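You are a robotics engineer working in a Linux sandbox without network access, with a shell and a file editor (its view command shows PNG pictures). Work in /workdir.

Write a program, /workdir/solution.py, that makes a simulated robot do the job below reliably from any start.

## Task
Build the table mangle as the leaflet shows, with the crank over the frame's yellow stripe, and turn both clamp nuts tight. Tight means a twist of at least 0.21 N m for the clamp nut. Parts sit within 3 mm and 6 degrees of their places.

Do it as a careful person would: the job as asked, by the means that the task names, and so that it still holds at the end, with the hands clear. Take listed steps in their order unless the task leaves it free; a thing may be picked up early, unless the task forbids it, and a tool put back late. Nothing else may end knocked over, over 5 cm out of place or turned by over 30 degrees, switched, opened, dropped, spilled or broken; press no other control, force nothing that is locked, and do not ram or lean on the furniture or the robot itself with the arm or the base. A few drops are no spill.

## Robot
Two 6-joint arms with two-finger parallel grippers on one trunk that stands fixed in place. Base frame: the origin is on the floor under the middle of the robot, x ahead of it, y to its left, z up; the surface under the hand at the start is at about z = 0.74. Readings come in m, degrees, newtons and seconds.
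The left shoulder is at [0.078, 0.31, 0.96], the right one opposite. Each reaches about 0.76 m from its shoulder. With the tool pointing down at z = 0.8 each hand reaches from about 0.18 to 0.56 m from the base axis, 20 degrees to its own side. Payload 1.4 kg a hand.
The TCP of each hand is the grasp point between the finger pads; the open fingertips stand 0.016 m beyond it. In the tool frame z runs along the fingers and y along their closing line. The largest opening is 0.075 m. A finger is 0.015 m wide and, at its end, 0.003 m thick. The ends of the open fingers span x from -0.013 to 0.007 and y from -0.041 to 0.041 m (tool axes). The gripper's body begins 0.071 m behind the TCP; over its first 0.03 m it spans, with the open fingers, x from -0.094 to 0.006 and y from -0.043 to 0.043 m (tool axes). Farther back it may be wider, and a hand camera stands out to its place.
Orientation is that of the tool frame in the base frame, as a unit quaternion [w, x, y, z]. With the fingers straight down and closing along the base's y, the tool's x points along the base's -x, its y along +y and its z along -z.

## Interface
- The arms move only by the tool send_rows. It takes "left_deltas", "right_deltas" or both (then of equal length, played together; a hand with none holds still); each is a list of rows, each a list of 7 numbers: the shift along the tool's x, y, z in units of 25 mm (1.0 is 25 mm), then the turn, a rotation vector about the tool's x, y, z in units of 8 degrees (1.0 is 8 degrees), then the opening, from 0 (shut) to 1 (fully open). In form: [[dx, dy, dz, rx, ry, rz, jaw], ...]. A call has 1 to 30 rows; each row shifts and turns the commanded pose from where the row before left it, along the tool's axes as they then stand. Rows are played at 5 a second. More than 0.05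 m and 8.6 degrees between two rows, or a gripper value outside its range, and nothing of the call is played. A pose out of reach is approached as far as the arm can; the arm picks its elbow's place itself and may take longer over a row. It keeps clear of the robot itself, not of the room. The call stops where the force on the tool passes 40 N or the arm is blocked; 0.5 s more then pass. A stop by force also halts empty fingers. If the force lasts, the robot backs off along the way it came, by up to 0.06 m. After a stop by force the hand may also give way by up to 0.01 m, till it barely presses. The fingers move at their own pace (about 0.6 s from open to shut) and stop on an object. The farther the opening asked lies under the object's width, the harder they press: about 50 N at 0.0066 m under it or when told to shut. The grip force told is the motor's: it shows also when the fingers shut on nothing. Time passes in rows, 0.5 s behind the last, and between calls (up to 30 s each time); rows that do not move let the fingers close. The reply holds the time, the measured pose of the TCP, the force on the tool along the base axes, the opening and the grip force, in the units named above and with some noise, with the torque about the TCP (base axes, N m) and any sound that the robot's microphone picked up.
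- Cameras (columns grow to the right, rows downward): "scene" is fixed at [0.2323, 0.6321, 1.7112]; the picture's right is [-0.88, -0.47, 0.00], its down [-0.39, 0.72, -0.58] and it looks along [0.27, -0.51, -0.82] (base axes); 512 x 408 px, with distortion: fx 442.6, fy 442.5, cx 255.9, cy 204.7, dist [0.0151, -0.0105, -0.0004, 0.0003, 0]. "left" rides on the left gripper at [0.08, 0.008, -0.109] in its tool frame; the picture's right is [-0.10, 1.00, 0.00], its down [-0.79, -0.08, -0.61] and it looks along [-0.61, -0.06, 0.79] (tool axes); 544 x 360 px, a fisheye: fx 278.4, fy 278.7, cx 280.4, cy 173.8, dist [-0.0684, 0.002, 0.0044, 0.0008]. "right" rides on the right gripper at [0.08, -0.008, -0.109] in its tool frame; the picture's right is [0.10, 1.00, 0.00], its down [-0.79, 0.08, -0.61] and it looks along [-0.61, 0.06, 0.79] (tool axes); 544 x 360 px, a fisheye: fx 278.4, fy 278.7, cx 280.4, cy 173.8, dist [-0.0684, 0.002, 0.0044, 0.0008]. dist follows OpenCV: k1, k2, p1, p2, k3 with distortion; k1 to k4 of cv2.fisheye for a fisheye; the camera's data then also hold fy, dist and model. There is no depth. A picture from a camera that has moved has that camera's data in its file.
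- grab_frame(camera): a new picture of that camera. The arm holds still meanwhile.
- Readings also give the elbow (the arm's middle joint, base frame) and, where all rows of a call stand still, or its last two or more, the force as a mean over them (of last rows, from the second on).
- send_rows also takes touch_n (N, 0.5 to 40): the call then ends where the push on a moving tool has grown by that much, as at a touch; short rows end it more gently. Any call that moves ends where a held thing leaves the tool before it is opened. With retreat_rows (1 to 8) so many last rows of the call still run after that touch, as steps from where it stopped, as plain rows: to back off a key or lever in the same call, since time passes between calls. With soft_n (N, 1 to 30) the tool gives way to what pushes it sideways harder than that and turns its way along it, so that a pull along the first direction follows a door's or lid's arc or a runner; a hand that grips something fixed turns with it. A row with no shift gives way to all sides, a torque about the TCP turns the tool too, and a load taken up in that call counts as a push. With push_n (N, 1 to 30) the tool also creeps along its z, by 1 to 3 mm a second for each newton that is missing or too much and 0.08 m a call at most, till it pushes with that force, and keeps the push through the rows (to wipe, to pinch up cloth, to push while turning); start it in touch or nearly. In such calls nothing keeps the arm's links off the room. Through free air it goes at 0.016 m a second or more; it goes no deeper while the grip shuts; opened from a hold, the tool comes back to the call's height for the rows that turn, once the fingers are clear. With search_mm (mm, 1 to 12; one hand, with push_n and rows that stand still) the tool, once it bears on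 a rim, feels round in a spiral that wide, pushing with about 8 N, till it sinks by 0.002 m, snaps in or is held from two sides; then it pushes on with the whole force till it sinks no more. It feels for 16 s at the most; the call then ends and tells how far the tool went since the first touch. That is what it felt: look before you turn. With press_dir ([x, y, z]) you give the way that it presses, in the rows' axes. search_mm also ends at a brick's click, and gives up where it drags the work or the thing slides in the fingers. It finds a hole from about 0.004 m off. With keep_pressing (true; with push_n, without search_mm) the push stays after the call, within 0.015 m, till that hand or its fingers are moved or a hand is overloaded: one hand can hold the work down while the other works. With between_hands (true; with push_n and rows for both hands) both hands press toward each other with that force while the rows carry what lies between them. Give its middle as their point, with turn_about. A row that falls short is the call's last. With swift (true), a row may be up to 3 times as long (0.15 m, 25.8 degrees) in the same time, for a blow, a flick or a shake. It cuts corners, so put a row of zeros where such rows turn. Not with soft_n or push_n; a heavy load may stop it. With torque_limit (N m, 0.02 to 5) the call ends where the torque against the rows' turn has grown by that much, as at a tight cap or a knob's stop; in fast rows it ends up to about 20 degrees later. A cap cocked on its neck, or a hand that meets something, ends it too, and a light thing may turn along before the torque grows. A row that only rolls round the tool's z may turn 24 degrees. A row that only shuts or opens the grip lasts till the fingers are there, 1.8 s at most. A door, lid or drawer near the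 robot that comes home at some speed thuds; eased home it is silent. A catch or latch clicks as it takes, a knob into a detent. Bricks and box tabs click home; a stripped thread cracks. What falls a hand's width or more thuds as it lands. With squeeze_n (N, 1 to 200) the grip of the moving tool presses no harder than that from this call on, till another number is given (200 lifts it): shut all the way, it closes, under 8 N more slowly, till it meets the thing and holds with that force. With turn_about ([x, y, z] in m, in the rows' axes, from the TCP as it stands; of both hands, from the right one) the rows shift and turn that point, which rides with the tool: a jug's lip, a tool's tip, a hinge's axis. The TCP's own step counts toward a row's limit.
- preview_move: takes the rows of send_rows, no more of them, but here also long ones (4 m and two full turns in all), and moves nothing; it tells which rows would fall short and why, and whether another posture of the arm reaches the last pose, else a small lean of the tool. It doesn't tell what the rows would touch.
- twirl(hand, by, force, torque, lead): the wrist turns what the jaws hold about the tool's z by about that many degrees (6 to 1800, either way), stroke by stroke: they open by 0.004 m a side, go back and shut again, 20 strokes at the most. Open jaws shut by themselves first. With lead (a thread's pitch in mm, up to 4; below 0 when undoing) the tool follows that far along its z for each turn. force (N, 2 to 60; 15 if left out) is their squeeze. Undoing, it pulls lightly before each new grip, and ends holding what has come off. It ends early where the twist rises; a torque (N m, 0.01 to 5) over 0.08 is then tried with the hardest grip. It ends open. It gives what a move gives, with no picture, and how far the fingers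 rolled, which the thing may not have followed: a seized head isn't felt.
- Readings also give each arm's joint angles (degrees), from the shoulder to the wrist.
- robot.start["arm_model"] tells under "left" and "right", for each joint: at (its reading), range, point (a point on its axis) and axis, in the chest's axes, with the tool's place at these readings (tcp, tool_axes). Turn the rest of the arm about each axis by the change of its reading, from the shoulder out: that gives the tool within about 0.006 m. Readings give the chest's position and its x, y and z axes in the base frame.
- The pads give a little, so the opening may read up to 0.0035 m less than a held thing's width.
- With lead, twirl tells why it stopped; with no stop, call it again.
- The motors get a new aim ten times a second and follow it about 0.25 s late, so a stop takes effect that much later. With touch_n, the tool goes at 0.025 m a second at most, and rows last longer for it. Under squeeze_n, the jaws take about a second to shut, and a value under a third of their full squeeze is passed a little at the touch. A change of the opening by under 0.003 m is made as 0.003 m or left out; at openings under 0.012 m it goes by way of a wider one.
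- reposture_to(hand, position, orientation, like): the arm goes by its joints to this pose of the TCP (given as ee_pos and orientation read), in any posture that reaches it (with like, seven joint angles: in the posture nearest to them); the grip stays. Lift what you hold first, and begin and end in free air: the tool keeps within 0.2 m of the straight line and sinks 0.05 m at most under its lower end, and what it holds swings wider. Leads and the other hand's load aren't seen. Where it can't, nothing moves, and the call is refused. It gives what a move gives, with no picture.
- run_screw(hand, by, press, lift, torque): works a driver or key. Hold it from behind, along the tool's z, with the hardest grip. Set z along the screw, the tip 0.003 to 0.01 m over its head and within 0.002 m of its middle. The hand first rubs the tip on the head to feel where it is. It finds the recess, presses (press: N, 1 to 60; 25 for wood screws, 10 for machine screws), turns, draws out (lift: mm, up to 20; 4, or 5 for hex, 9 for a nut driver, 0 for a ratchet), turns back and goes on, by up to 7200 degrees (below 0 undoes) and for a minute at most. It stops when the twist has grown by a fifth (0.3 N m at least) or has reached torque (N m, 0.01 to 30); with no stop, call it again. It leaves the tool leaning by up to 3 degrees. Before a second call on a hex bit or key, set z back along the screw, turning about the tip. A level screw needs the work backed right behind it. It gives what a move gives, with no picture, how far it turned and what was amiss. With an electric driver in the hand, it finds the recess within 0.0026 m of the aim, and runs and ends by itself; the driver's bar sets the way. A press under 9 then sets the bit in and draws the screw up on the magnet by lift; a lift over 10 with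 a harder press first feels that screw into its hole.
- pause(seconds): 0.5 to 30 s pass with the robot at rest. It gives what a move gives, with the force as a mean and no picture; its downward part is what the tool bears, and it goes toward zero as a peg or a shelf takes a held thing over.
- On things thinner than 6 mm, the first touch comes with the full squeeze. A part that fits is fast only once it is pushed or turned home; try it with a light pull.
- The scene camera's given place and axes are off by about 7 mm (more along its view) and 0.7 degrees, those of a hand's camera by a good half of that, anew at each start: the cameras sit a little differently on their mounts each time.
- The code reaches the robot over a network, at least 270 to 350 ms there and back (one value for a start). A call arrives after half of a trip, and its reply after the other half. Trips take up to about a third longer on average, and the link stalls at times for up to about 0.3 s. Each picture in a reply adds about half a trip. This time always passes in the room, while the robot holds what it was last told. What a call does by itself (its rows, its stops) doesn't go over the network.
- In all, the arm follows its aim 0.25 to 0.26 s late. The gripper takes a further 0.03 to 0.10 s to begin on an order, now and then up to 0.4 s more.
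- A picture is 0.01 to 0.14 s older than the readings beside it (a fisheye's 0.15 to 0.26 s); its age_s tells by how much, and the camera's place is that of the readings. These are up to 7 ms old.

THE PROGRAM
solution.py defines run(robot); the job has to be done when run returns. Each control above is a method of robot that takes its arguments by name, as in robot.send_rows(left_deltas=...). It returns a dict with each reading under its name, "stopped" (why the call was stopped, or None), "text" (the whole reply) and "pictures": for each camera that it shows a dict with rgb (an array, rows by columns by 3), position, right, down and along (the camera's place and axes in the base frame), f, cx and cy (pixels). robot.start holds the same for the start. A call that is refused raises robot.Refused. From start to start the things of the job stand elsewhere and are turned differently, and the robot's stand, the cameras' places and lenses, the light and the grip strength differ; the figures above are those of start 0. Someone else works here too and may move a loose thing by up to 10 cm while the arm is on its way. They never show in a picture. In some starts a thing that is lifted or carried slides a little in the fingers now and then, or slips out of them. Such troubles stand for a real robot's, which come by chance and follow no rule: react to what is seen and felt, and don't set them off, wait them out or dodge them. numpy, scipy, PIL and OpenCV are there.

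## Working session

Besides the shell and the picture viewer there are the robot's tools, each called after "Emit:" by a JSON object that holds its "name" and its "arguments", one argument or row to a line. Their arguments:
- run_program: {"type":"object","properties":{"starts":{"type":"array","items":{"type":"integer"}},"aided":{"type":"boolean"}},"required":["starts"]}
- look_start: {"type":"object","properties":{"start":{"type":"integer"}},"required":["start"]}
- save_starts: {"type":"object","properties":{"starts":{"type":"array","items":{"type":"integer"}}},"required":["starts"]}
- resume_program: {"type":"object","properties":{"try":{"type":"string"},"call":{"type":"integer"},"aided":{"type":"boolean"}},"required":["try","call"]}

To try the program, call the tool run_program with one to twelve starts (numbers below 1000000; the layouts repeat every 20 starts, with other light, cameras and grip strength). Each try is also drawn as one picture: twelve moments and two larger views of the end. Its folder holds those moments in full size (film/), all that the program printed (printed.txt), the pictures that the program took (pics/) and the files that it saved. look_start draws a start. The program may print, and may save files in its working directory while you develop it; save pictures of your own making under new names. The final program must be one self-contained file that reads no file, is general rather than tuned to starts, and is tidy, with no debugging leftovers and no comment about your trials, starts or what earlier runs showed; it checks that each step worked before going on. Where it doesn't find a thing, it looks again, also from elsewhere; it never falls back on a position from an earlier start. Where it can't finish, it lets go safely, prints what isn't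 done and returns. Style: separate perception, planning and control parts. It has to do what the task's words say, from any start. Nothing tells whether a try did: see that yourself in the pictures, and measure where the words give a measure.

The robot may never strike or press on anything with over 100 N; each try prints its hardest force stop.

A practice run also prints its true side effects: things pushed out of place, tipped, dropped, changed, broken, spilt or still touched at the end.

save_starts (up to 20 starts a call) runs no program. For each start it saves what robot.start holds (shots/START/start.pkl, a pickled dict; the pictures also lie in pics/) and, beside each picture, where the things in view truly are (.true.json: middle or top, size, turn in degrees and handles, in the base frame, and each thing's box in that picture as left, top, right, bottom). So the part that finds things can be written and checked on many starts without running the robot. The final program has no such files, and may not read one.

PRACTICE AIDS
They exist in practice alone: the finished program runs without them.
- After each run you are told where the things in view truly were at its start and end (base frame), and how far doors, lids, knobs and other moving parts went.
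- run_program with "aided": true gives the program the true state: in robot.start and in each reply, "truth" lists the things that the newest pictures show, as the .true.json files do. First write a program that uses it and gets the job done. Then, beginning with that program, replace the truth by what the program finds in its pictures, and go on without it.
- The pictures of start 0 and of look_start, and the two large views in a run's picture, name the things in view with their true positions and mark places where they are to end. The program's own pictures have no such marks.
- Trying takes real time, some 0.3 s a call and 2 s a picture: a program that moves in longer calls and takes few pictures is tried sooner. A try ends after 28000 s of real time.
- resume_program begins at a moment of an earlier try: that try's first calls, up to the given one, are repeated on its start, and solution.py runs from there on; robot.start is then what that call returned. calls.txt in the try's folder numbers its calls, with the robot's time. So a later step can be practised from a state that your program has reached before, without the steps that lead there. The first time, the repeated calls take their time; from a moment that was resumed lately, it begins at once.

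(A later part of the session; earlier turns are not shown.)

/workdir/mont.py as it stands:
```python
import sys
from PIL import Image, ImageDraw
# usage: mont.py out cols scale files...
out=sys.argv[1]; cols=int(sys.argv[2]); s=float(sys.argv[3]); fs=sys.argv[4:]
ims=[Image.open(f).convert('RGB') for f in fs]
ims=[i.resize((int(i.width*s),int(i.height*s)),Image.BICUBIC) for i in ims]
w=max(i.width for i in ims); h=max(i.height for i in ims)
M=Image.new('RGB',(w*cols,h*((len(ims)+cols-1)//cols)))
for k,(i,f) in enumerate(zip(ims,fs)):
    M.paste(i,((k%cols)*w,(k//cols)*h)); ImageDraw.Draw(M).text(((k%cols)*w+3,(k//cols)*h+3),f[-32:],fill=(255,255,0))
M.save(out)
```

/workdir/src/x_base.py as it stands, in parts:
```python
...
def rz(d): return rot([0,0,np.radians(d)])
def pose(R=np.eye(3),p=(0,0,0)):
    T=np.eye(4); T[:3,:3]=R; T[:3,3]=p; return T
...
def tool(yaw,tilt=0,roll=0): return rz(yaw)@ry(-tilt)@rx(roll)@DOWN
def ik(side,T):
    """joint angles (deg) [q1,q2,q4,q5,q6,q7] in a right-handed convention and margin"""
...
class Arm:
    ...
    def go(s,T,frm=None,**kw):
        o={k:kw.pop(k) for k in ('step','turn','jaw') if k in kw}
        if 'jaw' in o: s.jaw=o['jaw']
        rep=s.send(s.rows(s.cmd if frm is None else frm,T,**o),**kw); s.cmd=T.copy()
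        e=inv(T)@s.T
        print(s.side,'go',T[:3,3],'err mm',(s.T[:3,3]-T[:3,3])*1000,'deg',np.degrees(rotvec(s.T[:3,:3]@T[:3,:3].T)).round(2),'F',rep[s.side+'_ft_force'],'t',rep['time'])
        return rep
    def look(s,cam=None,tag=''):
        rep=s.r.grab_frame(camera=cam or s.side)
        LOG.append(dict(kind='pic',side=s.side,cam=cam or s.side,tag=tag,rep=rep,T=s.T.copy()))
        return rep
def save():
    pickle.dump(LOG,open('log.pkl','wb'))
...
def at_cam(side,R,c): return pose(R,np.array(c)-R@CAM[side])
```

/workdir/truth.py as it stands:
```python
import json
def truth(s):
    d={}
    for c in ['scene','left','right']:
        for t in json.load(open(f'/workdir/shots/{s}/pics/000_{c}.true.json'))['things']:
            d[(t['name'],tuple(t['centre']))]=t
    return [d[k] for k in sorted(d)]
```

```bash
cd /workdir/runs/003_start12; ls . pics; cut -c1-330 printed.txt | head -48; head -5 calls.txt | cut -c1-200; cd /workdir; python3 mont.py v/a.png 3 1.2 runs/003_start12/pics/*_right.png runs/003_start12/pics/*_left.png
```

```text
.:
calls.txt
film
film.png
log.pkl
pics
printed.txt
solution.py

pics:
000_left.json
000_left.png
000_right.json
000_right.png
000_scene.json
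000_scene.png
007_right.json
007_right.png
010_right.json
010_right.png
014_right.json
014_right.png
017_right.json
017_right.png
023_left.json
023_left.png
026_left.json
026_left.png
030_left.json
030_left.png
031_scene.json
031_scene.png
left go [0.3  0.35 1.  ] err mm [-2.   1.3 -0.6] deg [ 0.46 -0.34  0.11] F [-1.1, 0.5, -0.9] t 2.9
left go [0.3  0.35 1.  ] err mm [-1.7  1.9  0.3] deg [ 0.46 -0.34  0.11] F [-1.2, 0.0, -0.3] t 4.0
left go [0.3  0.35 1.  ] err mm [-1.7  1.9  0.4] deg [ 0.46 -0.34  0.11] F [-0.1, 0.5, -1.0] t 5.0
(array([16.9135, 39.2405, 61.0829, 29.8826, -5.2907, -4.4566]), np.float64(37.32214870588317))
right go [ 0.6315 -0.1387  0.9912] err mm [-6.7829 -3.3074  0.7803] deg [ 0.15  0.79 -0.15] F [-2.3, -1.7, -0.7] t 8.4
right go [ 0.6315 -0.1387  0.9912] err mm [-5.6829 -2.7074  1.6803] deg [ 0.15  0.79 -0.15] F [-1.5, -0.5, -1.1] t 9.4
(array([17.8452, 45.9009, 53.4595, 20.6702, -2.4638, -1.4235]), np.float64(29.698764069597452))
right go [ 0.6777 -0.1075  1.0048] err mm [-5.3468 -4.6119  1.518 ] deg [-0.05  0.98 -0.9 ] F [-3.4, -0.8, -0.4] t 11.1
right go [ 0.6777 -0.1075  1.0048] err mm [-5.2468 -4.6119  1.718 ] deg [-0.05  0.98 -0.9 ] F [-2.2, -1.3, -0.5] t 12.1
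(array([20.6608, 46.8567, 57.5074, 10.6373, -0.5989, -0.2793]), np.float64(33.74660732813525))
right go [ 0.6819 -0.0671  0.9964] err mm [ 1.0357 -4.3684 12.9608] deg [ 0.49 -0.65 -0.65] F [0.5, 1.0, 0.4] t 13.9
right go [ 0.6819 -0.0671  0.9964] err mm [ 0.3357 -3.5684 12.4608] deg [ 0.52 -0.64 -0.5 ] F [0.5, 0.5, 1.3] t 14.9
(array([ 12.7289,  49.2073,  51.9968,  19.4171, -11.0006,  -6.444 ]), np.float64(28.23597506339126))
right go [ 0.7044 -0.182   0.9848] err mm [-2.1968  5.2     5.618 ] deg [-0.   -0.51  0.92] F [-3.0, -0.7, -1.3] t 17.1
right go [ 0.7044 -0.182   0.9848] err mm [-1.7968  4.4     5.718 ] deg [ 0.11 -0.51  0.73] F [-2.7, -0.3, 0.2] t 18.2
right go [ 0.3  -0.35  1.  ] err mm [ 5.7  0.5 -0.1] deg [ 0.34 -0.23 -0.34] F [1.4, 0.6, 0.2] t 22.5
(array([-28.71  ,  43.6918,  53.5802,  32.7351,  -0.9882,  -0.8293]), np.float64(29.81942209844432))
left go [0.5928 0.0056 0.9912] err mm [0.2542 0.9891 5.4803] deg [-0.56 -0.17  0.36] F [3.2, -1.0, 0.4] t 26.7
left go [0.5928 0.0056 0.9912] err mm [0.7542 0.9891 5.4803] deg [-0.63 -0.26  0.47] F [1.2, 0.2, 0.2] t 27.7
(array([-26.0587,  47.8449,  50.0174,  22.1965,  -3.4125,  -1.973 ]), np.float64(26.256570484387048))
left go [0.6424 0.0059 1.0048] err mm [-5.891   1.5266 -0.182 ] deg [0.29 0.8  0.21] F [-3.7, 2.7, -1.2] t 29.5
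left go [0.6424 0.0059 1.0048] err mm [-5.291   1.8266  1.518 ] deg [0.21 0.56 0.47] F [-2.3, 1.0, -0.2] t 30.6
(array([-29.8055,  49.2845,  46.3237,  19.4822,  -4.7067,  -2.2003]), np.float64(22.562929333513594))
left go [ 0.634  -0.0426  1.0264] err mm [-3.1285  4.3077  0.8608] deg [0.05 0.47 0.73] F [0.0, -0.4, -0.4] t 32.2
left go [ 0.634  -0.0426  1.0264] err mm [-3.1285  3.8077  1.0608] deg [-0.09  0.35  0.66] F [-1.7, 1.4, -2.0] t 33.3
time: 33.3
left_ee_pos: [0.6309, -0.0388, 1.0275]
left_orientation: [0.511, 0.248, 0.807, -0.16]
left_ft_force: [-1.7, 1.4, -2.0]
left_mean force: [-1.17, 0.89, 0.11]
left_wrist_torque: [0.02, 0.02, 0.03]
left_finger_gap: 0.0749
left_grip_force: 0.1
left_joint angles: [29.7, 47.8, 0.0, 48.5, 19.0, 85.6, -1.8]
left_elbow: [0.2468, 0.1929, 1.1367]
right_ee_pos: [0.305, -0.3498, 1.0]
right_orientation: [0.002, 0.004, 1.0, 0.003]
right_ft_force: [2.2, 0.1, 0.0]
right_mean force: [1.04, -0.02, 0.22]
right_wrist_torque: [-0.02, 0.0, -0.01]
right_finger_gap: 0.0749
right_grip_force: 0.1
right_joint angles: [-10.0, 4.6, 0.0, 95.2, 80.1, 89.7, -9.6]
right_elbow: [0.101, -0.3068, 1.2232]
left joints allow a turn about the tool's z of: [110.0, -120.0]
chest position: [0.0001, 0.0001, 0.96]
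chest axes: [[1.0, 0.0, 0.0], [0.0, 1.0, 0.0], [0.0, 0.0, 1.0]]
dict_keys(['stopped', 'text', 'time', 'left_ee_pos', 'left_orientation', 'left_ft_force', 'left_mean force', 'left_wrist_torque', 'left_finger_gap', 'left_grip_force', 'left_joint angles', 'left_elbow', 'right_ee_pos', 'right_orientation', 'right_ft_force', 'right_mean force', 'right_wrist_torque', 'right_finger_gap', 'right_gri
1 2.9 s send_rows
2 4.0 s send_rows
3 5.0 s send_rows
4 8.4 s send_rows
5 9.4 s send_rows
```

View /workdir/v/a.png

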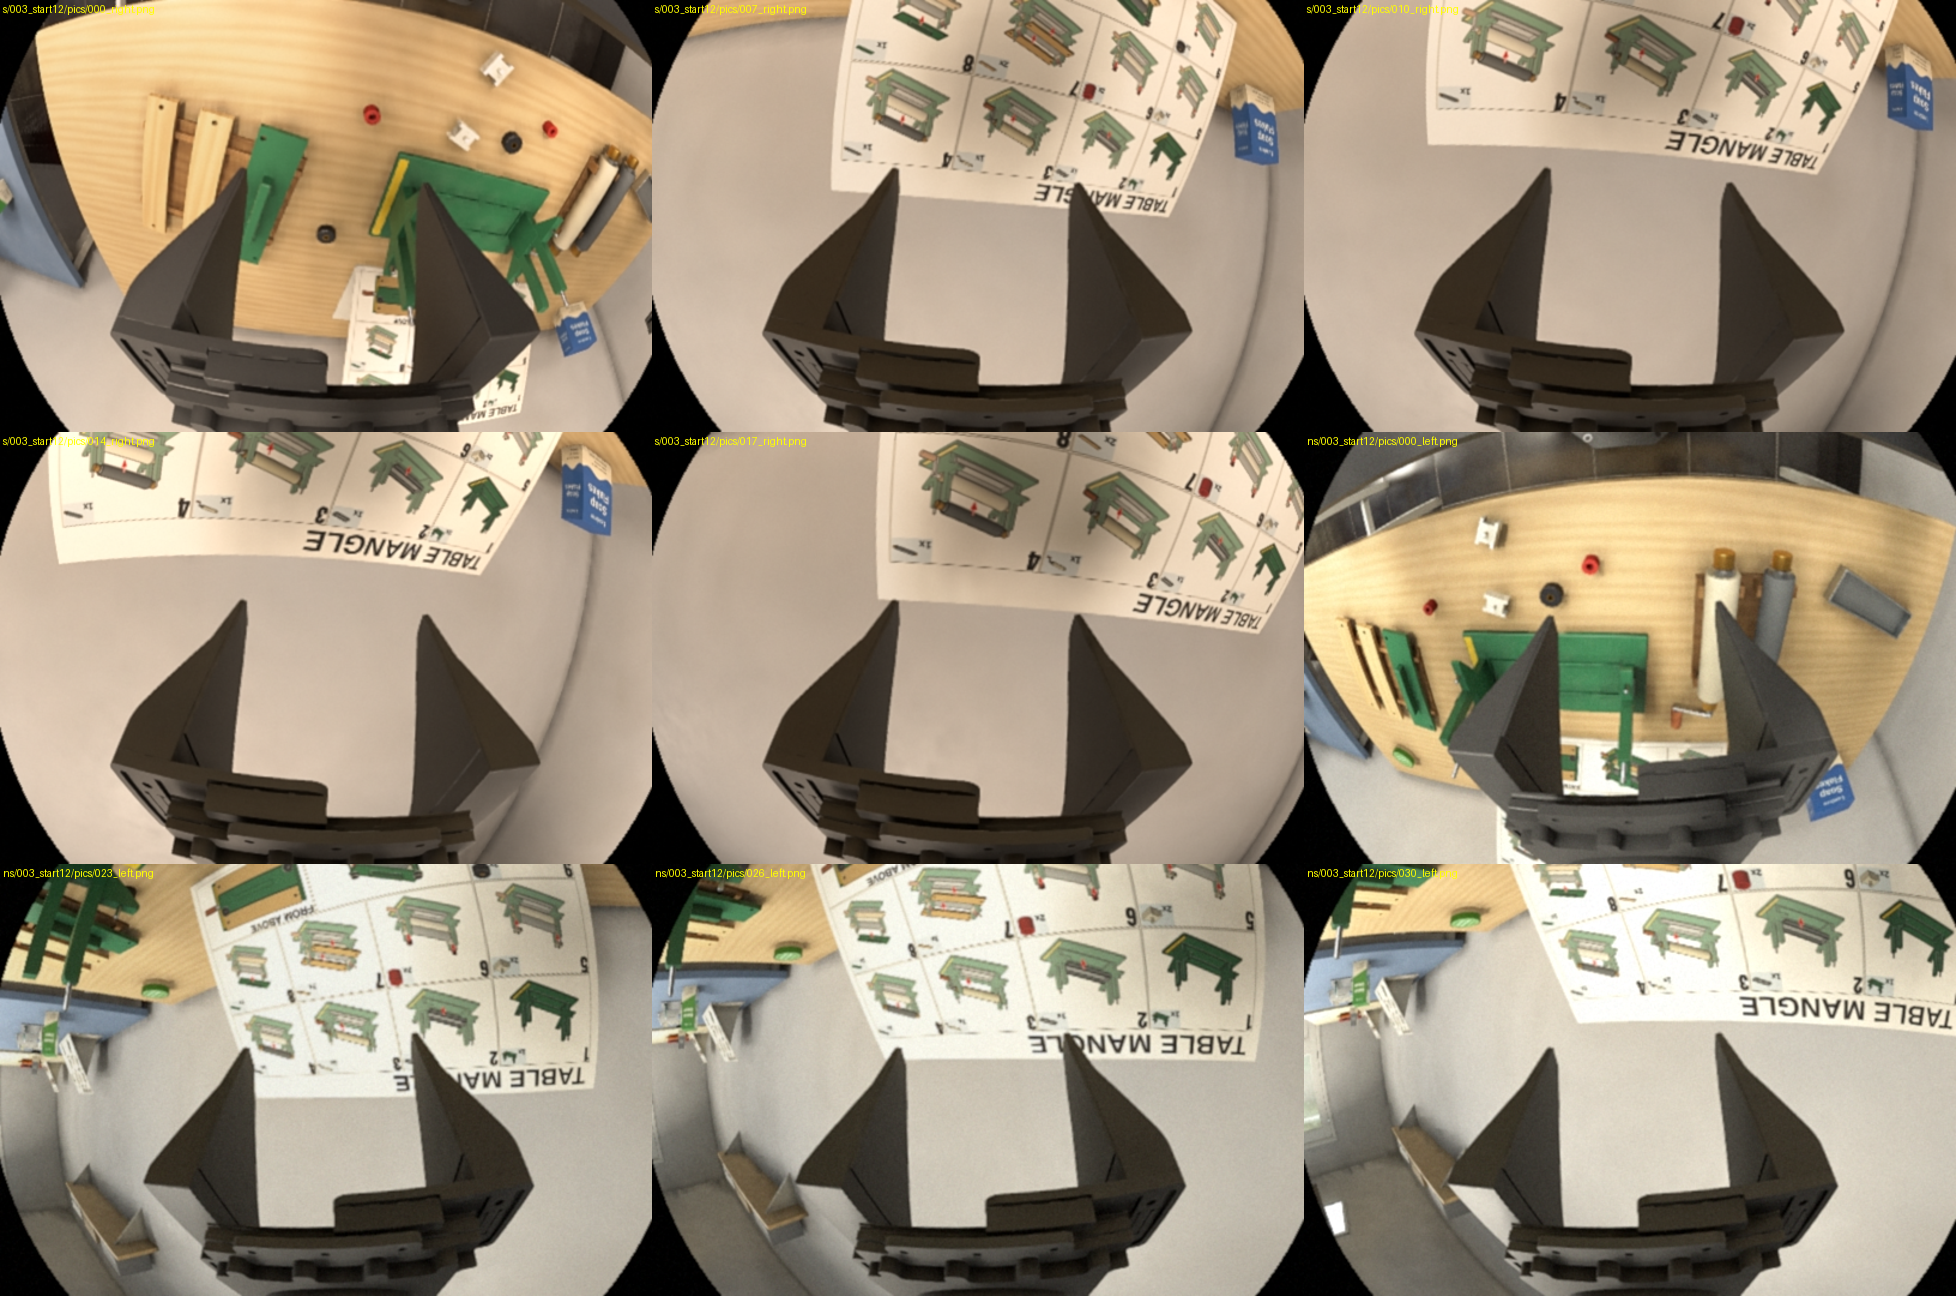

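```bash
cd /workdir && cat >> src/x_base.py <<'E'
def view(side,target,dist,yaw,tilt,a=20,roll=0):
    R=tool(yaw,tilt,roll); a=np.radians(a)
    d=R@np.array([-np.sin(a),0,np.cos(a)])
    return at_cam(side,R,np.array(target)-dist*d)
HULL=np.array([[x,y,z] for x,z in [(0.007,0.016),(-0.013,0.016),(0.006,-0.03),(-0.05,-0.03),(0.006,-0.071),(-0.094,-0.071),(-0.05,-0.071),(0.095,-0.1),(0.05,-0.1)] for y in(-0.043,0,0.043)])
def clear(T,boxes):
    P=HULL@T[:3,:3].T+T[:3,3]; m=(P[:,2]-0.74).min()
    for b in boxes:
        q=np.abs((P-b['centre'])@rz(b['yaw']))-np.array(b['size'])/2
        m=min(m,np.linalg.norm(np.maximum(q,0),axis=1).min())
    return m
def truth_of(robot):
    return robot.start['truth']
E
cat > src/e2.py <<'E'
def plan(tr):
    leaf=dict(centre=[0.762,-0.029,0.873],size=[0.42,0.15,0.265],yaw=-95)
    boxes=[t for t in tr if t['name']!='crank roller']+[leaf]
    g=lambda n:[t for t in tr if t['name']==n]
    F=g('mangle frame')[0]; Fc=np.array(F['centre']); ax=rz(F['yaw'])[:,0]
    out={'left':[],'right':[]}
    def add(side,tag,target,dists,yaw,tilt,a=20):
        for dist in dists:
            T=view(side,target,dist,yaw,tilt,a)
            if ik(side,T)[1]>1 and clear(T,boxes)>0.022:
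                out[side].append((tag,T)); return True
        print('no',side,tag,yaw,tilt); return False
    D=np.arange(0.15,0.40,0.01)
    add('right','leaf',[0.72,-0.12,0.80],D,10,25); add('right','leaf',[0.72,0.0,0.80],D,20,30)
    add('left','leaf',[0.73,0.1,0.80],D,-20,25)
    for yaw,tilt in [(0,-10),(0,25),(45,10),(90,0),(90,25),(60,35)]: add('right','frame',Fc+ax*0.06-[0,0,0.02],np.arange(0.2,0.4,0.01),yaw,tilt)
    for yaw,tilt,a in [(0,0,15),(0,40,20),(90,10,20),(45,40,20),(30,-10,20)]: add('right','cheek',Fc+ax*0.11+[0,0,0.03],D,yaw,tilt,a)
    for yaw,tilt in [(0,20),(-45,10),(-90,0),(-90,25),(-60,35)]: add('left','frame',Fc-ax*0.06-[0,0,0.02],np.arange(0.2,0.4,0.01),yaw,tilt)
    for yaw,tilt,a in [(-10,40,20),(-90,10,20),(-45,40,20)]: add('left','cheek',Fc-ax*0.11+[0,0,0.03],D,yaw,tilt,a)
    b=g('bearing block')[0]
    for yaw,tilt in [(b['yaw'],-15),(b['yaw'],25),(b['yaw']-90,25),(b['yaw']-45,25)]: add('right','block',b['centre'],D,yaw,tilt)
    for yaw,tilt in [(0,-15),(0,25)]: add('right','spring',g('rubber spring')[0]['centre'],D,yaw,tilt)
    for yaw,tilt in [(0,25)]: add('right','nut',g('clamp nut')[1]['centre'],D,yaw,tilt)
    for yaw,tilt in [(-15,5),(60,0),(-80,10)]: add('right','bar',g('mangle top bar')[0]['centre'],np.arange(0.22,0.4,0.01),yaw,tilt)
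    for yaw,tilt in [(-15,20),(-90,0)]: add('right','board',g('feed board')[1]['centre'],np.arange(0.2,0.4,0.01),yaw,tilt)
    for yaw,tilt in [(0,10),(-90,-10),(-90,20),(70,15)]: add('left','rollers',g('roller rest')[0]['centre'],np.arange(0.22,0.4,0.01),yaw,tilt)
    for yaw,tilt in [(-90,10)]: add('left','crank',[0.58,0.12,0.76],np.arange(0.15,0.4,0.01),yaw,tilt)
    for yaw,tilt in [(-21,-15),(-21,25),(69,20)]: add('left','pan',g('drip pan')[0]['centre'],np.arange(0.16,0.4,0.01),yaw,tilt)
    return out
def run(robot):
    A={s:Arm(robot,s) for s in('left','right')}
    P=plan(robot.start['truth'])
    try:
        A['left'].go(pose(tool(0),[0.28,0.35,1.0]))
        for side in ('right','left'):
            a=A[side]
            for tag,T in P[side]:
                up=a.cmd.copy(); up[2,3]=max(up[2,3],0.99); a.go(up)
                up=T.copy(); up[2,3]=max(up[2,3],0.99); a.go(up)
                a.go(T); a.look(tag=tag)
            up=a.cmd.copy(); up[2,3]=0.99; a.go(up)
            a.go(pose(tool(0),[0.28,0.35 if side=='left' else -0.35,1.0]))
    finally: save()
E
cat src/x_base.py src/e2.py > solution.py; python3 -c "
exec(open('solution.py').read())
from truth import truth
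P=plan(truth(12))
for s in P:
    for t,T in P[s]: print(s,t,T[:3,3])
"
```

```text
no right leaf 10 25
no right leaf 20 30
no left leaf -20 25
no right frame 0 -10
no right frame 90 0
no right cheek 0 0
no right cheek 30 -10
no left frame -45 10
no left frame -90 0
no left frame -90 25
no left cheek -90 10
no right spring 0 -15
no left crank -90 10
left frame [ 0.4184 -0.0341  0.9784]
left frame [0.4312 0.086  0.9561]
left cheek [0.4064 0.0336 0.9689]
left cheek [0.4367 0.0844 0.9639]
left rollers [0.4237 0.168  0.8511]
left rollers [0.428  0.1648 0.9085]
left rollers [0.428  0.205  0.8475]
left rollers [0.4286 0.1323 0.8824]
left pan [0.4223 0.3716 0.8033]
left pan [0.3896 0.3841 0.8052]
left pan [0.4026 0.3911 0.8052]
right frame [ 0.3962 -0.1379  0.9702]
right frame [ 0.4577 -0.1736  0.9737]
right frame [ 0.4888 -0.2465  0.9702]
right frame [ 0.4228 -0.258   0.9561]
right cheek [ 0.3908 -0.1877  0.9689]
right cheek [ 0.4853 -0.213   0.9717]
right cheek [ 0.4213 -0.2564  0.9639]
right block [ 0.285  -0.0926  0.8063]
right block [ 0.2691 -0.1238  0.8082]
right block [ 0.2792 -0.1181  0.8082]
right block [ 0.273  -0.1189  0.8082]
right spring [0.3394 0.     0.7962]
right nut [ 0.4178 -0.28    0.9578]
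right bar [ 0.5214 -0.3813  0.8658]
right bar [ 0.5184 -0.3819  0.8657]
right bar [ 0.5287 -0.3765  0.8651]
right board [ 0.4865 -0.4601  0.8361]
right board [ 0.508  -0.4836  0.8369]
```

```bash
cd /workdir && sed -i "s/add('right','leaf',\[0.72,-0.12,0.80\],D,10,25); add('right','leaf',\[0.72,0.0,0.80\],D,20,30)/add('right','leaf',[0.71,-0.14,0.80],D,10,38,10); add('right','leaf',[0.72,-0.02,0.80],D,25,42,10)/; s/add('left','leaf',\[0.73,0.1,0.80\],D,-20,25)/add('left','leaf',[0.73,0.1,0.80],D,-20,40,10)/; s/add('left','crank',\[0.58,0.12,0.76\],np.arange(0.15,0.4,0.01),yaw,tilt)/add('left','crank',[0.58,0.12,0.76],np.arange(0.15,0.4,0.01),-60,25)/" src/e2.py; cat src/x_base.py src/e2.py > solution.py; python3 -c "
exec(open('solution.py').read())
from truth import truth
P=plan(truth(12))
for s in P:
    for t,T in P[s]: 
        if t in('leaf','crank'): print(s,t,T[:3,3])
" | grep -E "leaf|crank"
```

```text
left leaf [0.6419 0.1235 0.9543]
left crank [0.5616 0.1358 0.8364]
right leaf [ 0.6172 -0.1482  0.9641]
right leaf [ 0.6223 -0.0567  0.9572]
```

Emit:
{"name": "run_program", "arguments": {
  "starts": [12],
  "aided": true
}}

```text
start 12: the program ran to its end; ended at 232 s after 137 calls; force stops 0; side effects: none; picture: runs/004_start12/film.png
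truly, at the start (base frame, m): mangle frame middle [0.501, -0.086, 0.836], turned -94.0 degrees; crank roller middle [0.469, 0.122, 0.759], turned 0.0 degrees; pressure roller middle [0.436, 0.211, 0.766], turned 0.0 degrees; drip pan middle [0.394, 0.391, 0.75], turned 69.0 degrees; mangle top bar middle [0.523, -0.39, 0.768], turned -15.0 degrees; bearing block middle [0.277, -0.126, 0.753], turned 63.0 degrees; feed board middle [0.481, -0.544, 0.758], turned -15.0 degrees; rubber spring middle [0.37, -0.259, 0.748], turned -156.0 degrees; bearing block middle [0.375, -0.14, 0.753], turned -24.0 degrees; feed board middle [0.5, -0.472, 0.758], turned -15.0 degrees; rubber spring middle [0.334, -0.008, 0.748], turned -96.0 degrees; clamp nut middle [0.575, -0.288, 0.747], turned -72.0 degrees; clamp nut middle [0.371, -0.062, 0.747], turned -168.0 degrees; roller rest middle [0.436, 0.176, 0.754], turned -90.0 degrees; ribbed board middle [0.503, -0.462, 0.747], turned -105.0 degrees
truly, at the end (base frame, m): mangle frame middle [0.501, -0.086, 0.836], turned -94.0 degrees; crank roller middle [0.469, 0.122, 0.759], turned 0.0 degrees; pressure roller middle [0.436, 0.211, 0.766], turned 0.0 degrees; drip pan middle [0.394, 0.391, 0.75], turned 69.0 degrees; mangle top bar middle [0.523, -0.39, 0.768], turned -15.0 degrees; bearing block middle [0.277, -0.126, 0.753], turned 63.0 degrees; feed board middle [0.481, -0.544, 0.758], turned -15.0 degrees; rubber spring middle [0.37, -0.259, 0.748], turned -156.0 degrees; bearing block middle [0.375, -0.14, 0.753], turned -24.0 degrees; feed board middle [0.5, -0.472, 0.758], turned -15.0 degrees; rubber spring middle [0.334, -0.008, 0.748], turned -96.0 degrees; clamp nut middle [0.575, -0.288, 0.747], turned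 -72.0 degrees; clamp nut middle [0.371, -0.062, 0.747], turned -168.0 degrees; roller rest middle [0.436, 0.176, 0.754], turned -90.0 degrees; ribbed board middle [0.503, -0.462, 0.747], turned -105.0 degrees
 F [0.2, -0.9, 0.1] t 176.3
left go [0.428  0.1648 0.9085] err mm [-8.7     4.6355 12.3897] deg [-7.95 -6.84 45.66] F [0.8, -0.8, -0.8] t 177.7
left go [0.428  0.1648 0.99  ] err mm [-22.4     11.0355  -5.5   ] deg [-6.37 -5.43 45.76] F [-0.9, 0.0, -0.8] t 179.6
left go [0.428 0.205 0.99 ] err mm [-48.4     -2.7577  -3.1   ] deg [-6.56 -6.41 45.72] F [1.3, 0.1, 0.3] t 181.5
left go [0.428  0.205  0.8475] err mm [-24.2    -11.3577   7.2351] deg [-7.41 -7.45 45.56] F [-0.7, 0.6, 0.5] t 183.3
left go [0.428 0.205 0.99 ] err mm [-49.9     -2.3577  -7.5   ] deg [-6.64 -6.32 45.7 ] F [0.2, 0.8, -0.5] t 185.6
left go [0.4286 0.1323 0.99  ] err mm [-4.1902 29.3486 10.9   ] deg [-5.8  -8.84 25.31] F [-1.4, 0.9, -0.1] t 191.4
left go [0.4286 0.1323 0.8824] err mm [17.1098 19.5486 18.1009] deg [-6.02 -9.15 25.42] F [-1.2, -0.2, 1.0] t 193.0
left go [0.4286 0.1323 0.99  ] err mm [-3.2902 29.2486  0.6   ] deg [-5.01 -7.6  25.74] F [0.2, -0.4, -1.2] t 195.2
left go [0.5616 0.1358 0.99  ] err mm [-20.5461  85.5102  25.8   ] deg [-5.97 -8.99 26.27] F [-1.8, 0.3, -0.7] t 200.4
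left go [0.5616 0.1358 0.8364] err mm [ 7.2539 78.3102 34.1567] deg [-6.05 -9.23 26.04] F [-0.2, 0.8, 0.5] t 202.4
left go [0.5616 0.1358 0.99  ] err mm [-18.8461  85.3102  13.1   ] deg [-5.33 -7.38 26.42] F [-1.2, -0.9, -0.9] t 204.9
left go [0.4223 0.3716 0.99  ] err mm [-101.8911   -1.4709  -25.2   ] deg [-6.32 -8.66 25.6 ] F [-0.2, 0.1, 0.1] t 207.8
left go [0.4223 0.3716 0.8033] err mm [-71.5911 -10.9709 -15.4236] deg [-6.11 -9.05 25.91] F [-0.2, 0.5, 0.4] t 210.1
left go [0.4223 0.3716 0.99  ] err mm [-107.9911   -4.3709  -29.3   ] deg [-6.28 -7.61 26.21] F [-0.1, -0.6, -1.1] t 212.8
left go [0.3896 0.3841 0.99  ] err mm [-107.4037  -15.6184  -28.8   ] deg [-5.72 -7.45 26.25] F [1.0, 0.9, 0.9] t 215.1
left go [0.3896 0.3841 0.8052] err mm [-81.5037 -24.1184  18.2699] deg [-6.06 -8.73 25.62] F [-0.2, -0.3, 1.6] t 217.1
left go [0.3896 0.3841 0.99  ] err mm [-114.5037  -13.7184    7.1   ] deg [-5.94 -7.41 26.2 ] F [-0.2, 0.4, -1.2] t 219.8
left go [0.4026 0.3911 0.99  ] err mm [-119.1089   -9.9034   10.4   ] deg [-6.17 -8.54 24.96] F [-0.4, -0.4, 0.1] t 223.8
left go [0.4026 0.3911 0.8052] err mm [-87.3089 -21.6034  19.9373] deg [-6.23 -8.84 25.73] F [0.5, 0.6, 1.7] t 226.0
left go [0.4026 0.3911 0.99  ] err mm [-116.8089   -8.5034    5.9   ] deg [-5.52 -7.69 26.13] F [-0.4, 0.0, -0.9] t 228.7
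left go [0.28 0.35 1.  ] err mm [-85.8 -55.2   4.2] deg [-5.56 -8.8  26.52] F [-0.1, 0.4, -0.2] t 231.9
```

```bash
cd /workdir/runs/004_start12; grep -n " go " printed.txt | cut -c1-130 | sed -n '1,14p;78,104p'; python3 -c "
import pickle
L=pickle.load(open('log.pkl','rb'))
seen=set()
for e in L:
    for l in e['rep']['text'].split('\n'):
        k=l.split(':')[0][:40]
        if k not in seen: seen.add(k); print(l[:400])
" | tail -12
```

```text
10:left go [0.28 0.35 1.  ] err mm [-1.8  1.3 -0.1] deg [ 0.46 -0.23  0.11] F [-1.6, 0.4, -1.5] t 3.0
11:right go [ 0.2959 -0.3092  1.0035] err mm [0.  0.2 0. ] deg [0. 0. 0.] F [-0.3, 0.1, -0.7] t 4.1
12:right go [ 0.6172 -0.1482  0.99  ] err mm [-6.5251 -3.5647 -1.6   ] deg [-0.26  1.84 -0.2 ] F [-1.1, -1.3, -1.0] t 7.3
13:right go [ 0.6172 -0.1482  0.9641] err mm [ 0.3749 -1.6647 -2.9989] deg [ 0.23  0.42 -0.2 ] F [1.2, -0.1, -0.7] t 8.3
14:right go [ 0.6172 -0.1482  0.99  ] err mm [ 0.4749 -0.8647 -0.1   ] deg [ 0.24  0.31 -0.2 ] F [-2.1, -0.3, -2.4] t 9.8
15:right go [ 0.6223 -0.0567  0.99  ] err mm [ -4.5482 -27.7912  -9.9   ] deg [-0.78  2.55 -4.84] F [0.5, 0.2, 0.9] t 11.4
16:right go [ 0.6223 -0.0567  0.9572] err mm [ -1.0482 -25.8912   2.4739] deg [ 0.12  0.48 -4.67] F [0.3, -0.5, 0.2] t 12.6
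17:right go [ 0.6223 -0.0567  0.99  ] err mm [ -2.1482 -26.1912   2.4   ] deg [-0.11  0.8  -4.6 ] F [-2.1, -0.1, -0.5] t 14.4
18:right go [ 0.3962 -0.1379  0.99  ] err mm [-1.4815 -5.4462 -0.9   ] deg [ 0.1   0.27 -3.62] F [2.9, 0.8, 0.9] t 17.0
19:right go [ 0.3962 -0.1379  0.9702] err mm [-9.2815 -9.4462 -1.225 ] deg [-0.71  1.79 -3.68] F [0.6, 0.5, 0.9] t 18.1
20:right go [ 0.3962 -0.1379  0.99  ] err mm [-7.5815 -9.2462 -2.2   ] deg [-0.46  1.57 -3.74] F [0.9, -0.5, -0.2] t 19.6
21:right go [ 0.4577 -0.1736  0.99  ] err mm [-12.9203 -10.0655   6.1   ] deg [-0.65  0.81 -4.02] F [-2.4, -1.1, -1.6] t 22.1
22:right go [ 0.4577 -0.1736  0.9737] err mm [-11.6203  -9.8655   6.8048] deg [-0.59  0.96 -4.  ] F [0.5, 0.1, 0.8] t 23.1
23:right go [ 0.4577 -0.1736  0.99  ] err mm [-11.1203 -10.6655   4.9   ] deg [-0.55  0.6  -4.13] F [-1.8, -0.5, -0.4] t 24.6
87:left go [0.4367 0.0844 0.9639] err mm [-16.5762   8.4846  10.7758] deg [0.25 1.16 1.33] F [1.5, -0.1, 0.4] t 165.3
88:left go [0.4367 0.0844 0.99  ] err mm [-16.7762   8.4846   3.4   ] deg [0.47 1.58 1.21] F [-1.7, 0.2, -1.6] t 166.8
89:left go [0.4237 0.168  0.99  ] err mm [-19.6123   6.5      7.2   ] deg [-0.36  1.4   0.2 ] F [-2.1, 1.5, -1.0] t 169.5
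90:left go [0.4237 0.168  0.8511] err mm [-19.7123   5.2     14.2266] deg [-0.5   1.17  0.42] F [0.9, -0.4, 0.2] t 171.3
91:left go [0.4237 0.168  0.99  ] err mm [-19.5123   6.       3.    ] deg [-0.16  2.09  0.56] F [-1.4, -0.1, -0.8] t 173.6
92:left go [0.428  0.1648 0.99  ] err mm [-21.8     10.6355   6.7   ] deg [-7.78 -6.7  45.93] F [0.2, -0.9, 0.1] t 176.3
93:left go [0.428  0.1648 0.9085] err mm [-8.7     4.6355 12.3897] deg [-7.95 -6.84 45.66] F [0.8, -0.8, -0.8] t 177.7
94:left go [0.428  0.1648 0.99  ] err mm [-22.4     11.0355  -5.5   ] deg [-6.37 -5.43 45.76] F [-0.9, 0.0, -0.8] t 179.6
95:left go [0.428 0.205 0.99 ] err mm [-48.4     -2.7577  -3.1   ] deg [-6.56 -6.41 45.72] F [1.3, 0.1, 0.3] t 181.5
96:left go [0.428  0.205  0.8475] err mm [-24.2    -11.3577   7.2351] deg [-7.41 -7.45 45.56] F [-0.7, 0.6, 0.5] t 183.3
97:left go [0.428 0.205 0.99 ] err mm [-49.9     -2.3577  -7.5   ] deg [-6.64 -6.32 45.7 ] F [0.2, 0.8, -0.5] t 185.6
98:left go [0.4286 0.1323 0.99  ] err mm [-4.1902 29.3486 10.9   ] deg [-5.8  -8.84 25.31] F [-1.4, 0.9, -0.1] t 191.4
99:left go [0.4286 0.1323 0.8824] err mm [17.1098 19.5486 18.1009] deg [-6.02 -9.15 25.42] F [-1.2, -0.2, 1.0] t 193.0
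100:left go [0.4286 0.1323 0.99  ] err mm [-3.2902 29.2486  0.6   ] deg [-5.01 -7.6  25.74] F [0.2, -0.4, -1.2] t 195.2
101:left go [0.5616 0.1358 0.99  ] err mm [-20.5461  85.5102  25.8   ] deg [-5.97 -8.99 26.27] F [-1.8, 0.3, -0.7] t 200.4
102:left go [0.5616 0.1358 0.8364] err mm [ 7.2539 78.3102 34.1567] deg [-6.05 -9.23 26.04] F [-0.2, 0.8, 0.5] t 202.4
103:left go [0.5616 0.1358 0.99  ] err mm [-18.8461  85.3102  13.1   ] deg [-5.33 -7.38 26.42] F [-1.2, -0.9, -0.9] t 204.9
104:left go [0.4223 0.3716 0.99  ] err mm [-101.8911   -1.4709  -25.2   ] deg [-6.32 -8.66 25.6 ] F [-0.2, 0.1, 0.1] t 207.8
105:left go [0.4223 0.3716 0.8033] err mm [-71.5911 -10.9709 -15.4236] deg [-6.11 -9.05 25.91] F [-0.2, 0.5, 0.4] t 210.1
106:left go [0.4223 0.3716 0.99  ] err mm [-107.9911   -4.3709  -29.3   ] deg [-6.28 -7.61 26.21] F [-0.1, -0.6, -1.1] t 212.8
107:left go [0.3896 0.3841 0.99  ] err mm [-107.4037  -15.6184  -28.8   ] deg [-5.72 -7.45 26.25] F [1.0, 0.9, 0.9] t 215.1
108:left go [0.3896 0.3841 0.8052] err mm [-81.5037 -24.1184  18.2699] deg [-6.06 -8.73 25.62] F [-0.2, -0.3, 1.6] t 217.1
109:left go [0.3896 0.3841 0.99  ] err mm [-114.5037  -13.7184    7.1   ] deg [-5.94 -7.41 26.2 ] F [-0.2, 0.4, -1.2] t 219.8
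110:left go [0.4026 0.3911 0.99  ] err mm [-119.1089   -9.9034   10.4   ] deg [-6.17 -8.54 24.96] F [-0.4, -0.4, 0.1] t 223.8
111:left go [0.4026 0.3911 0.8052] err mm [-87.3089 -21.6034  19.9373] deg [-6.23 -8.84 25.73] F [0.5, 0.6, 1.7] t 226.0
112:left go [0.4026 0.3911 0.99  ] err mm [-116.8089   -8.5034    5.9   ] deg [-5.52 -7.69 26.13] F [-0.4, 0.0, -0.9] t 228.7
113:left go [0.28 0.35 1.  ] err mm [-85.8 -55.2   4.2] deg [-5.56 -8.8  26.52] F [-0.1, 0.4, -0.2] t 231.9
right_grip_force: 0.0
right_joint angles: [-1.9, 2.6, 0.0, 96.7, 81.5, 89.6, -2.7]
right_elbow: [0.0919, -0.301, 1.224]
left joints allow a turn about the tool's z of: [110.0, -140.0]
chest position: [0.0001, 0.0001, 0.96]
chest axes: [[1.0, 0.0, 0.0], [0.0, 1.0, 0.0], [0.0, 0.0, 1.0]]
left_mean force: [-1.03, -0.23, -0.57]
right_mean force: [-0.1, -0.15, 0.35]
right joints allow a turn about the tool's z of: [130.0, -120.0]
taken
right hand out of reach, approached as far as the arm can: row 4 (row 4: the arm can't take that pose from this posture; short by 0.023 m and 4.0 degrees)
left hand out of reach, approached as far as the arm can: row 15 (row 15: the arm can't take that pose from this posture; short by 0.021 m and 2.0 degrees)
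```

```bash
cd /workdir; cat > picl.py <<'E'
import pickle, numpy as np
from PIL import Image, ImageDraw
def pics(run):
    return [e for e in pickle.load(open(f'/workdir/runs/{run}/log.pkl','rb')) if e['kind']=='pic']
def rgb(e): return e['rep']['pictures'][e['cam']]['rgb']
def montage(ims,cols,out,scale=1,labels=None):
    ims=[Image.fromarray(np.ascontiguousarray(i)) for i in ims]
    if scale!=1: ims=[i.resize((int(i.width*scale),int(i.height*scale)),Image.BICUBIC) for i in ims]
    w=max(i.width for i in ims); h=max(i.height for i in ims)
    M=Image.new('RGB',(w*cols,h*((len(ims)+cols-1)//cols)))
    for k,i in enumerate(ims):
        M.paste(i,((k%cols)*w,(k//cols)*h))
        if labels: ImageDraw.Draw(M).text(((k%cols)*w+3,(k//cols)*h+3),str(labels[k]),fill=(255,0,255),font_size=16)
    M.save(out)
E
python3 -c "
from picl import *
P=pics('004_start12')
print([(i,e['tag']) for i,e in enumerate(P)])
I=[i for i,e in enumerate(P) if e['tag']=='leaf']
montage([rgb(P[i])[0:260,60:500][::-1,::-1] for i in I[:2]],1,'v/a.png',2.6)
I=[i for i,e in enumerate(P) if e['tag'] in('frame','cheek')]
montage([rgb(P[i])[:280] for i in I],3,'v/b.png',1.15,I)
"
```

```text
[(0, 'leaf'), (1, 'leaf'), (2, 'frame'), (3, 'frame'), (4, 'frame'), (5, 'frame'), (6, 'cheek'), (7, 'cheek'), (8, 'cheek'), (9, 'block'), (10, 'block'), (11, 'block'), (12, 'block'), (13, 'spring'), (14, 'nut'), (15, 'bar'), (16, 'bar'), (17, 'bar'), (18, 'board'), (19, 'board'), (20, 'leaf'), (21, 'frame'), (22, 'frame'), (23, 'cheek'), (24, 'cheek'), (25, 'rollers'), (26, 'rollers'), (27, 'rollers'), (28, 'rollers'), (29, 'crank'), (30, 'pan'), (31, 'pan'), (32, 'pan')]
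```

View /workdir/v/a.png

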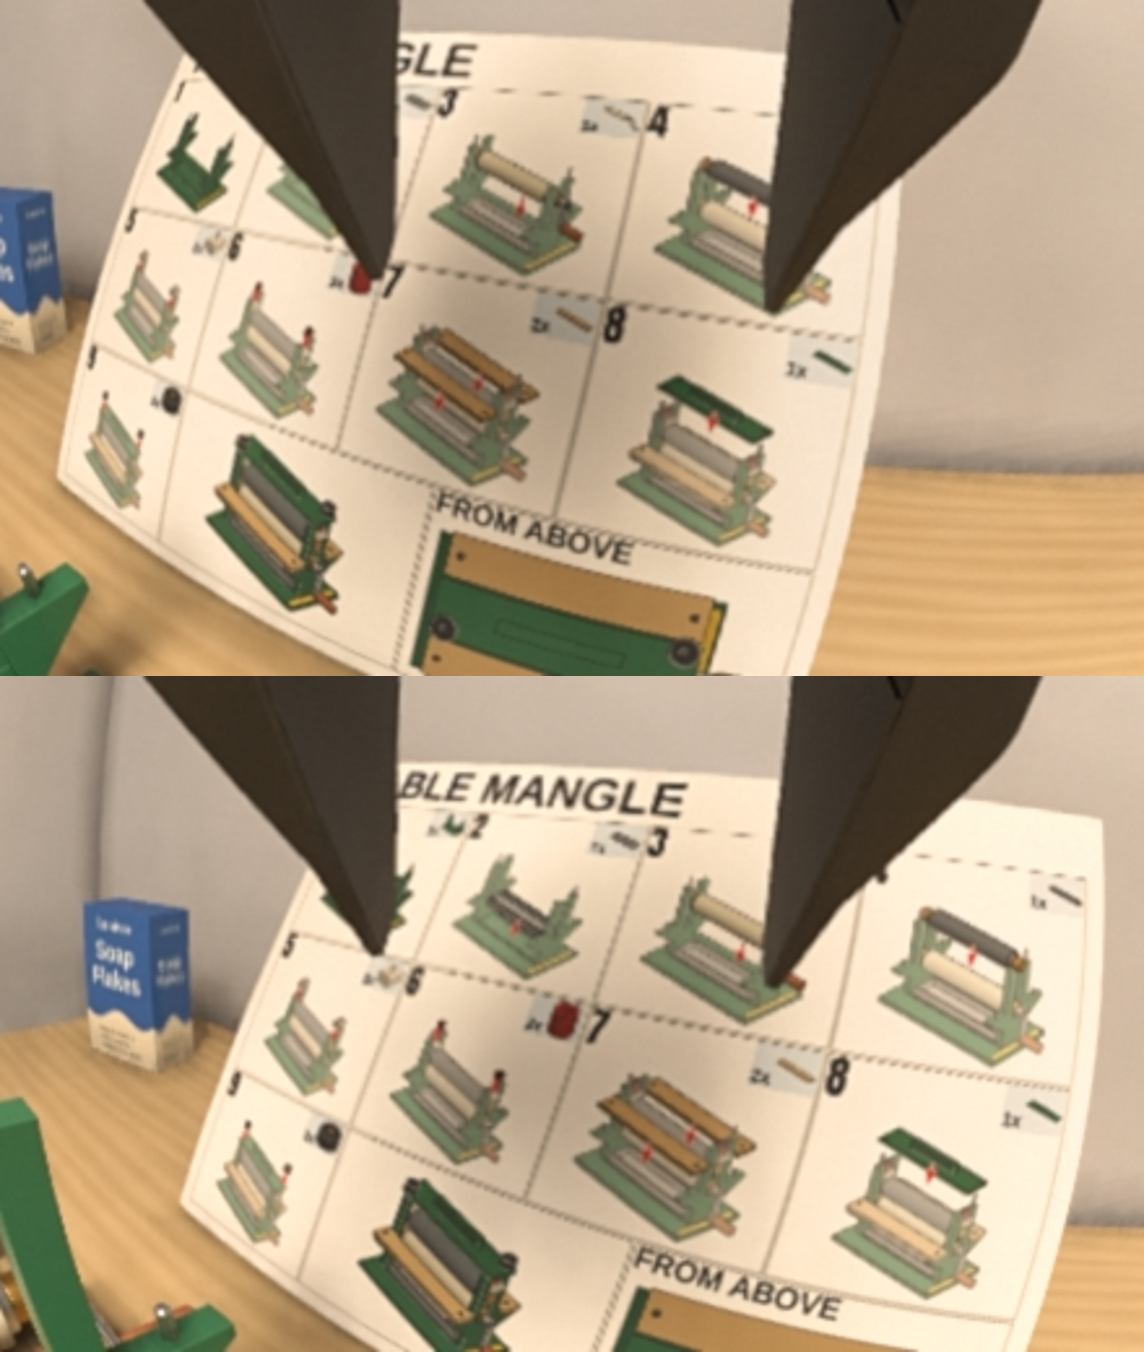

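View /workdir/v/b.png

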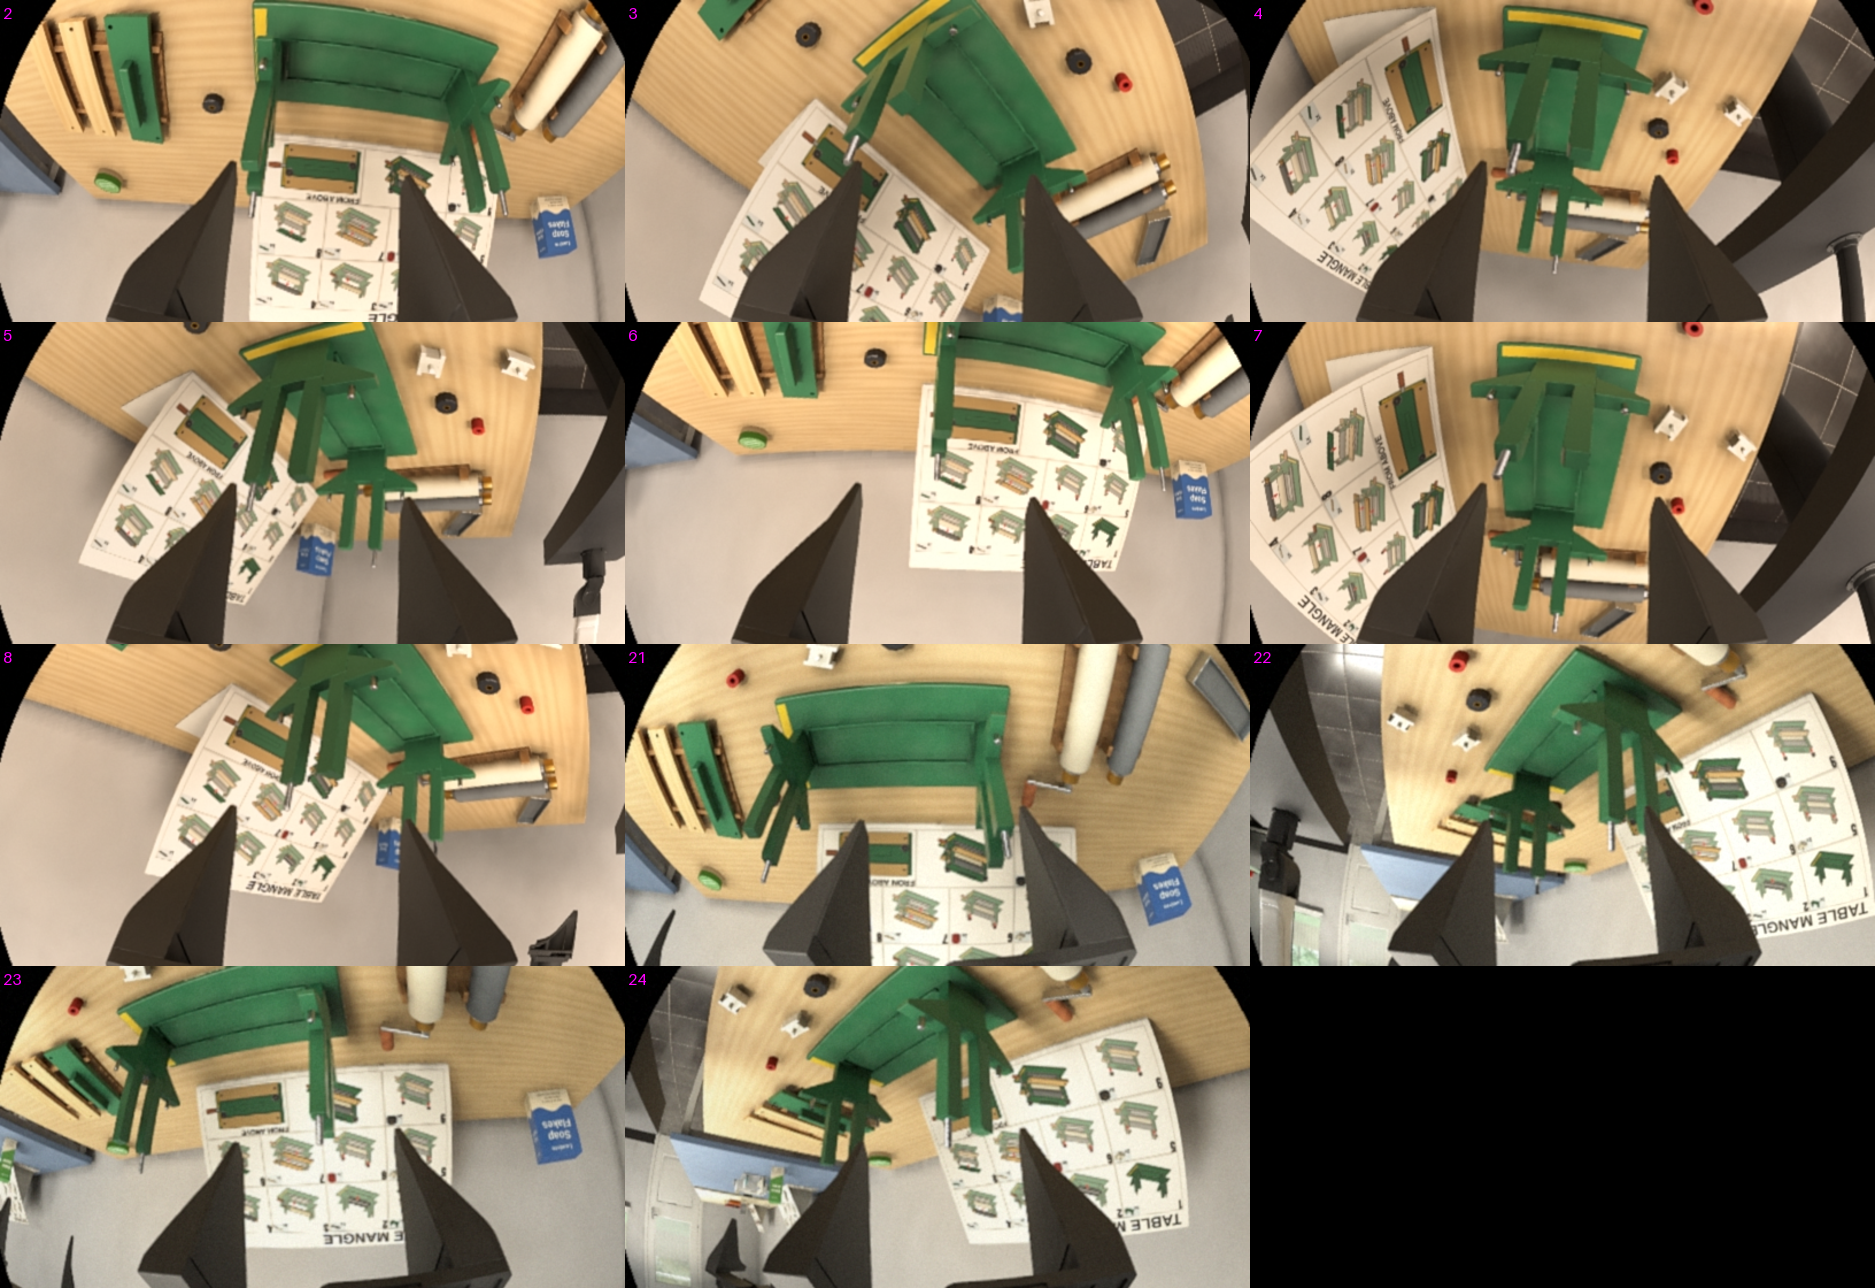

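```bash
cd /workdir; python3 -c "
from picl import *
P=pics('004_start12')
I=[9,10,11,12,13,14]
montage([rgb(P[i])[10:170,190:370] for i in I],3,'v/a.png',3.2,I)
I=[15,16,17,18,19,25,26,27,28,29,30,31]
montage([rgb(P[i])[:260] for i in I],3,'v/b.png',1.15,I)
"
```

```text
(no output)
```

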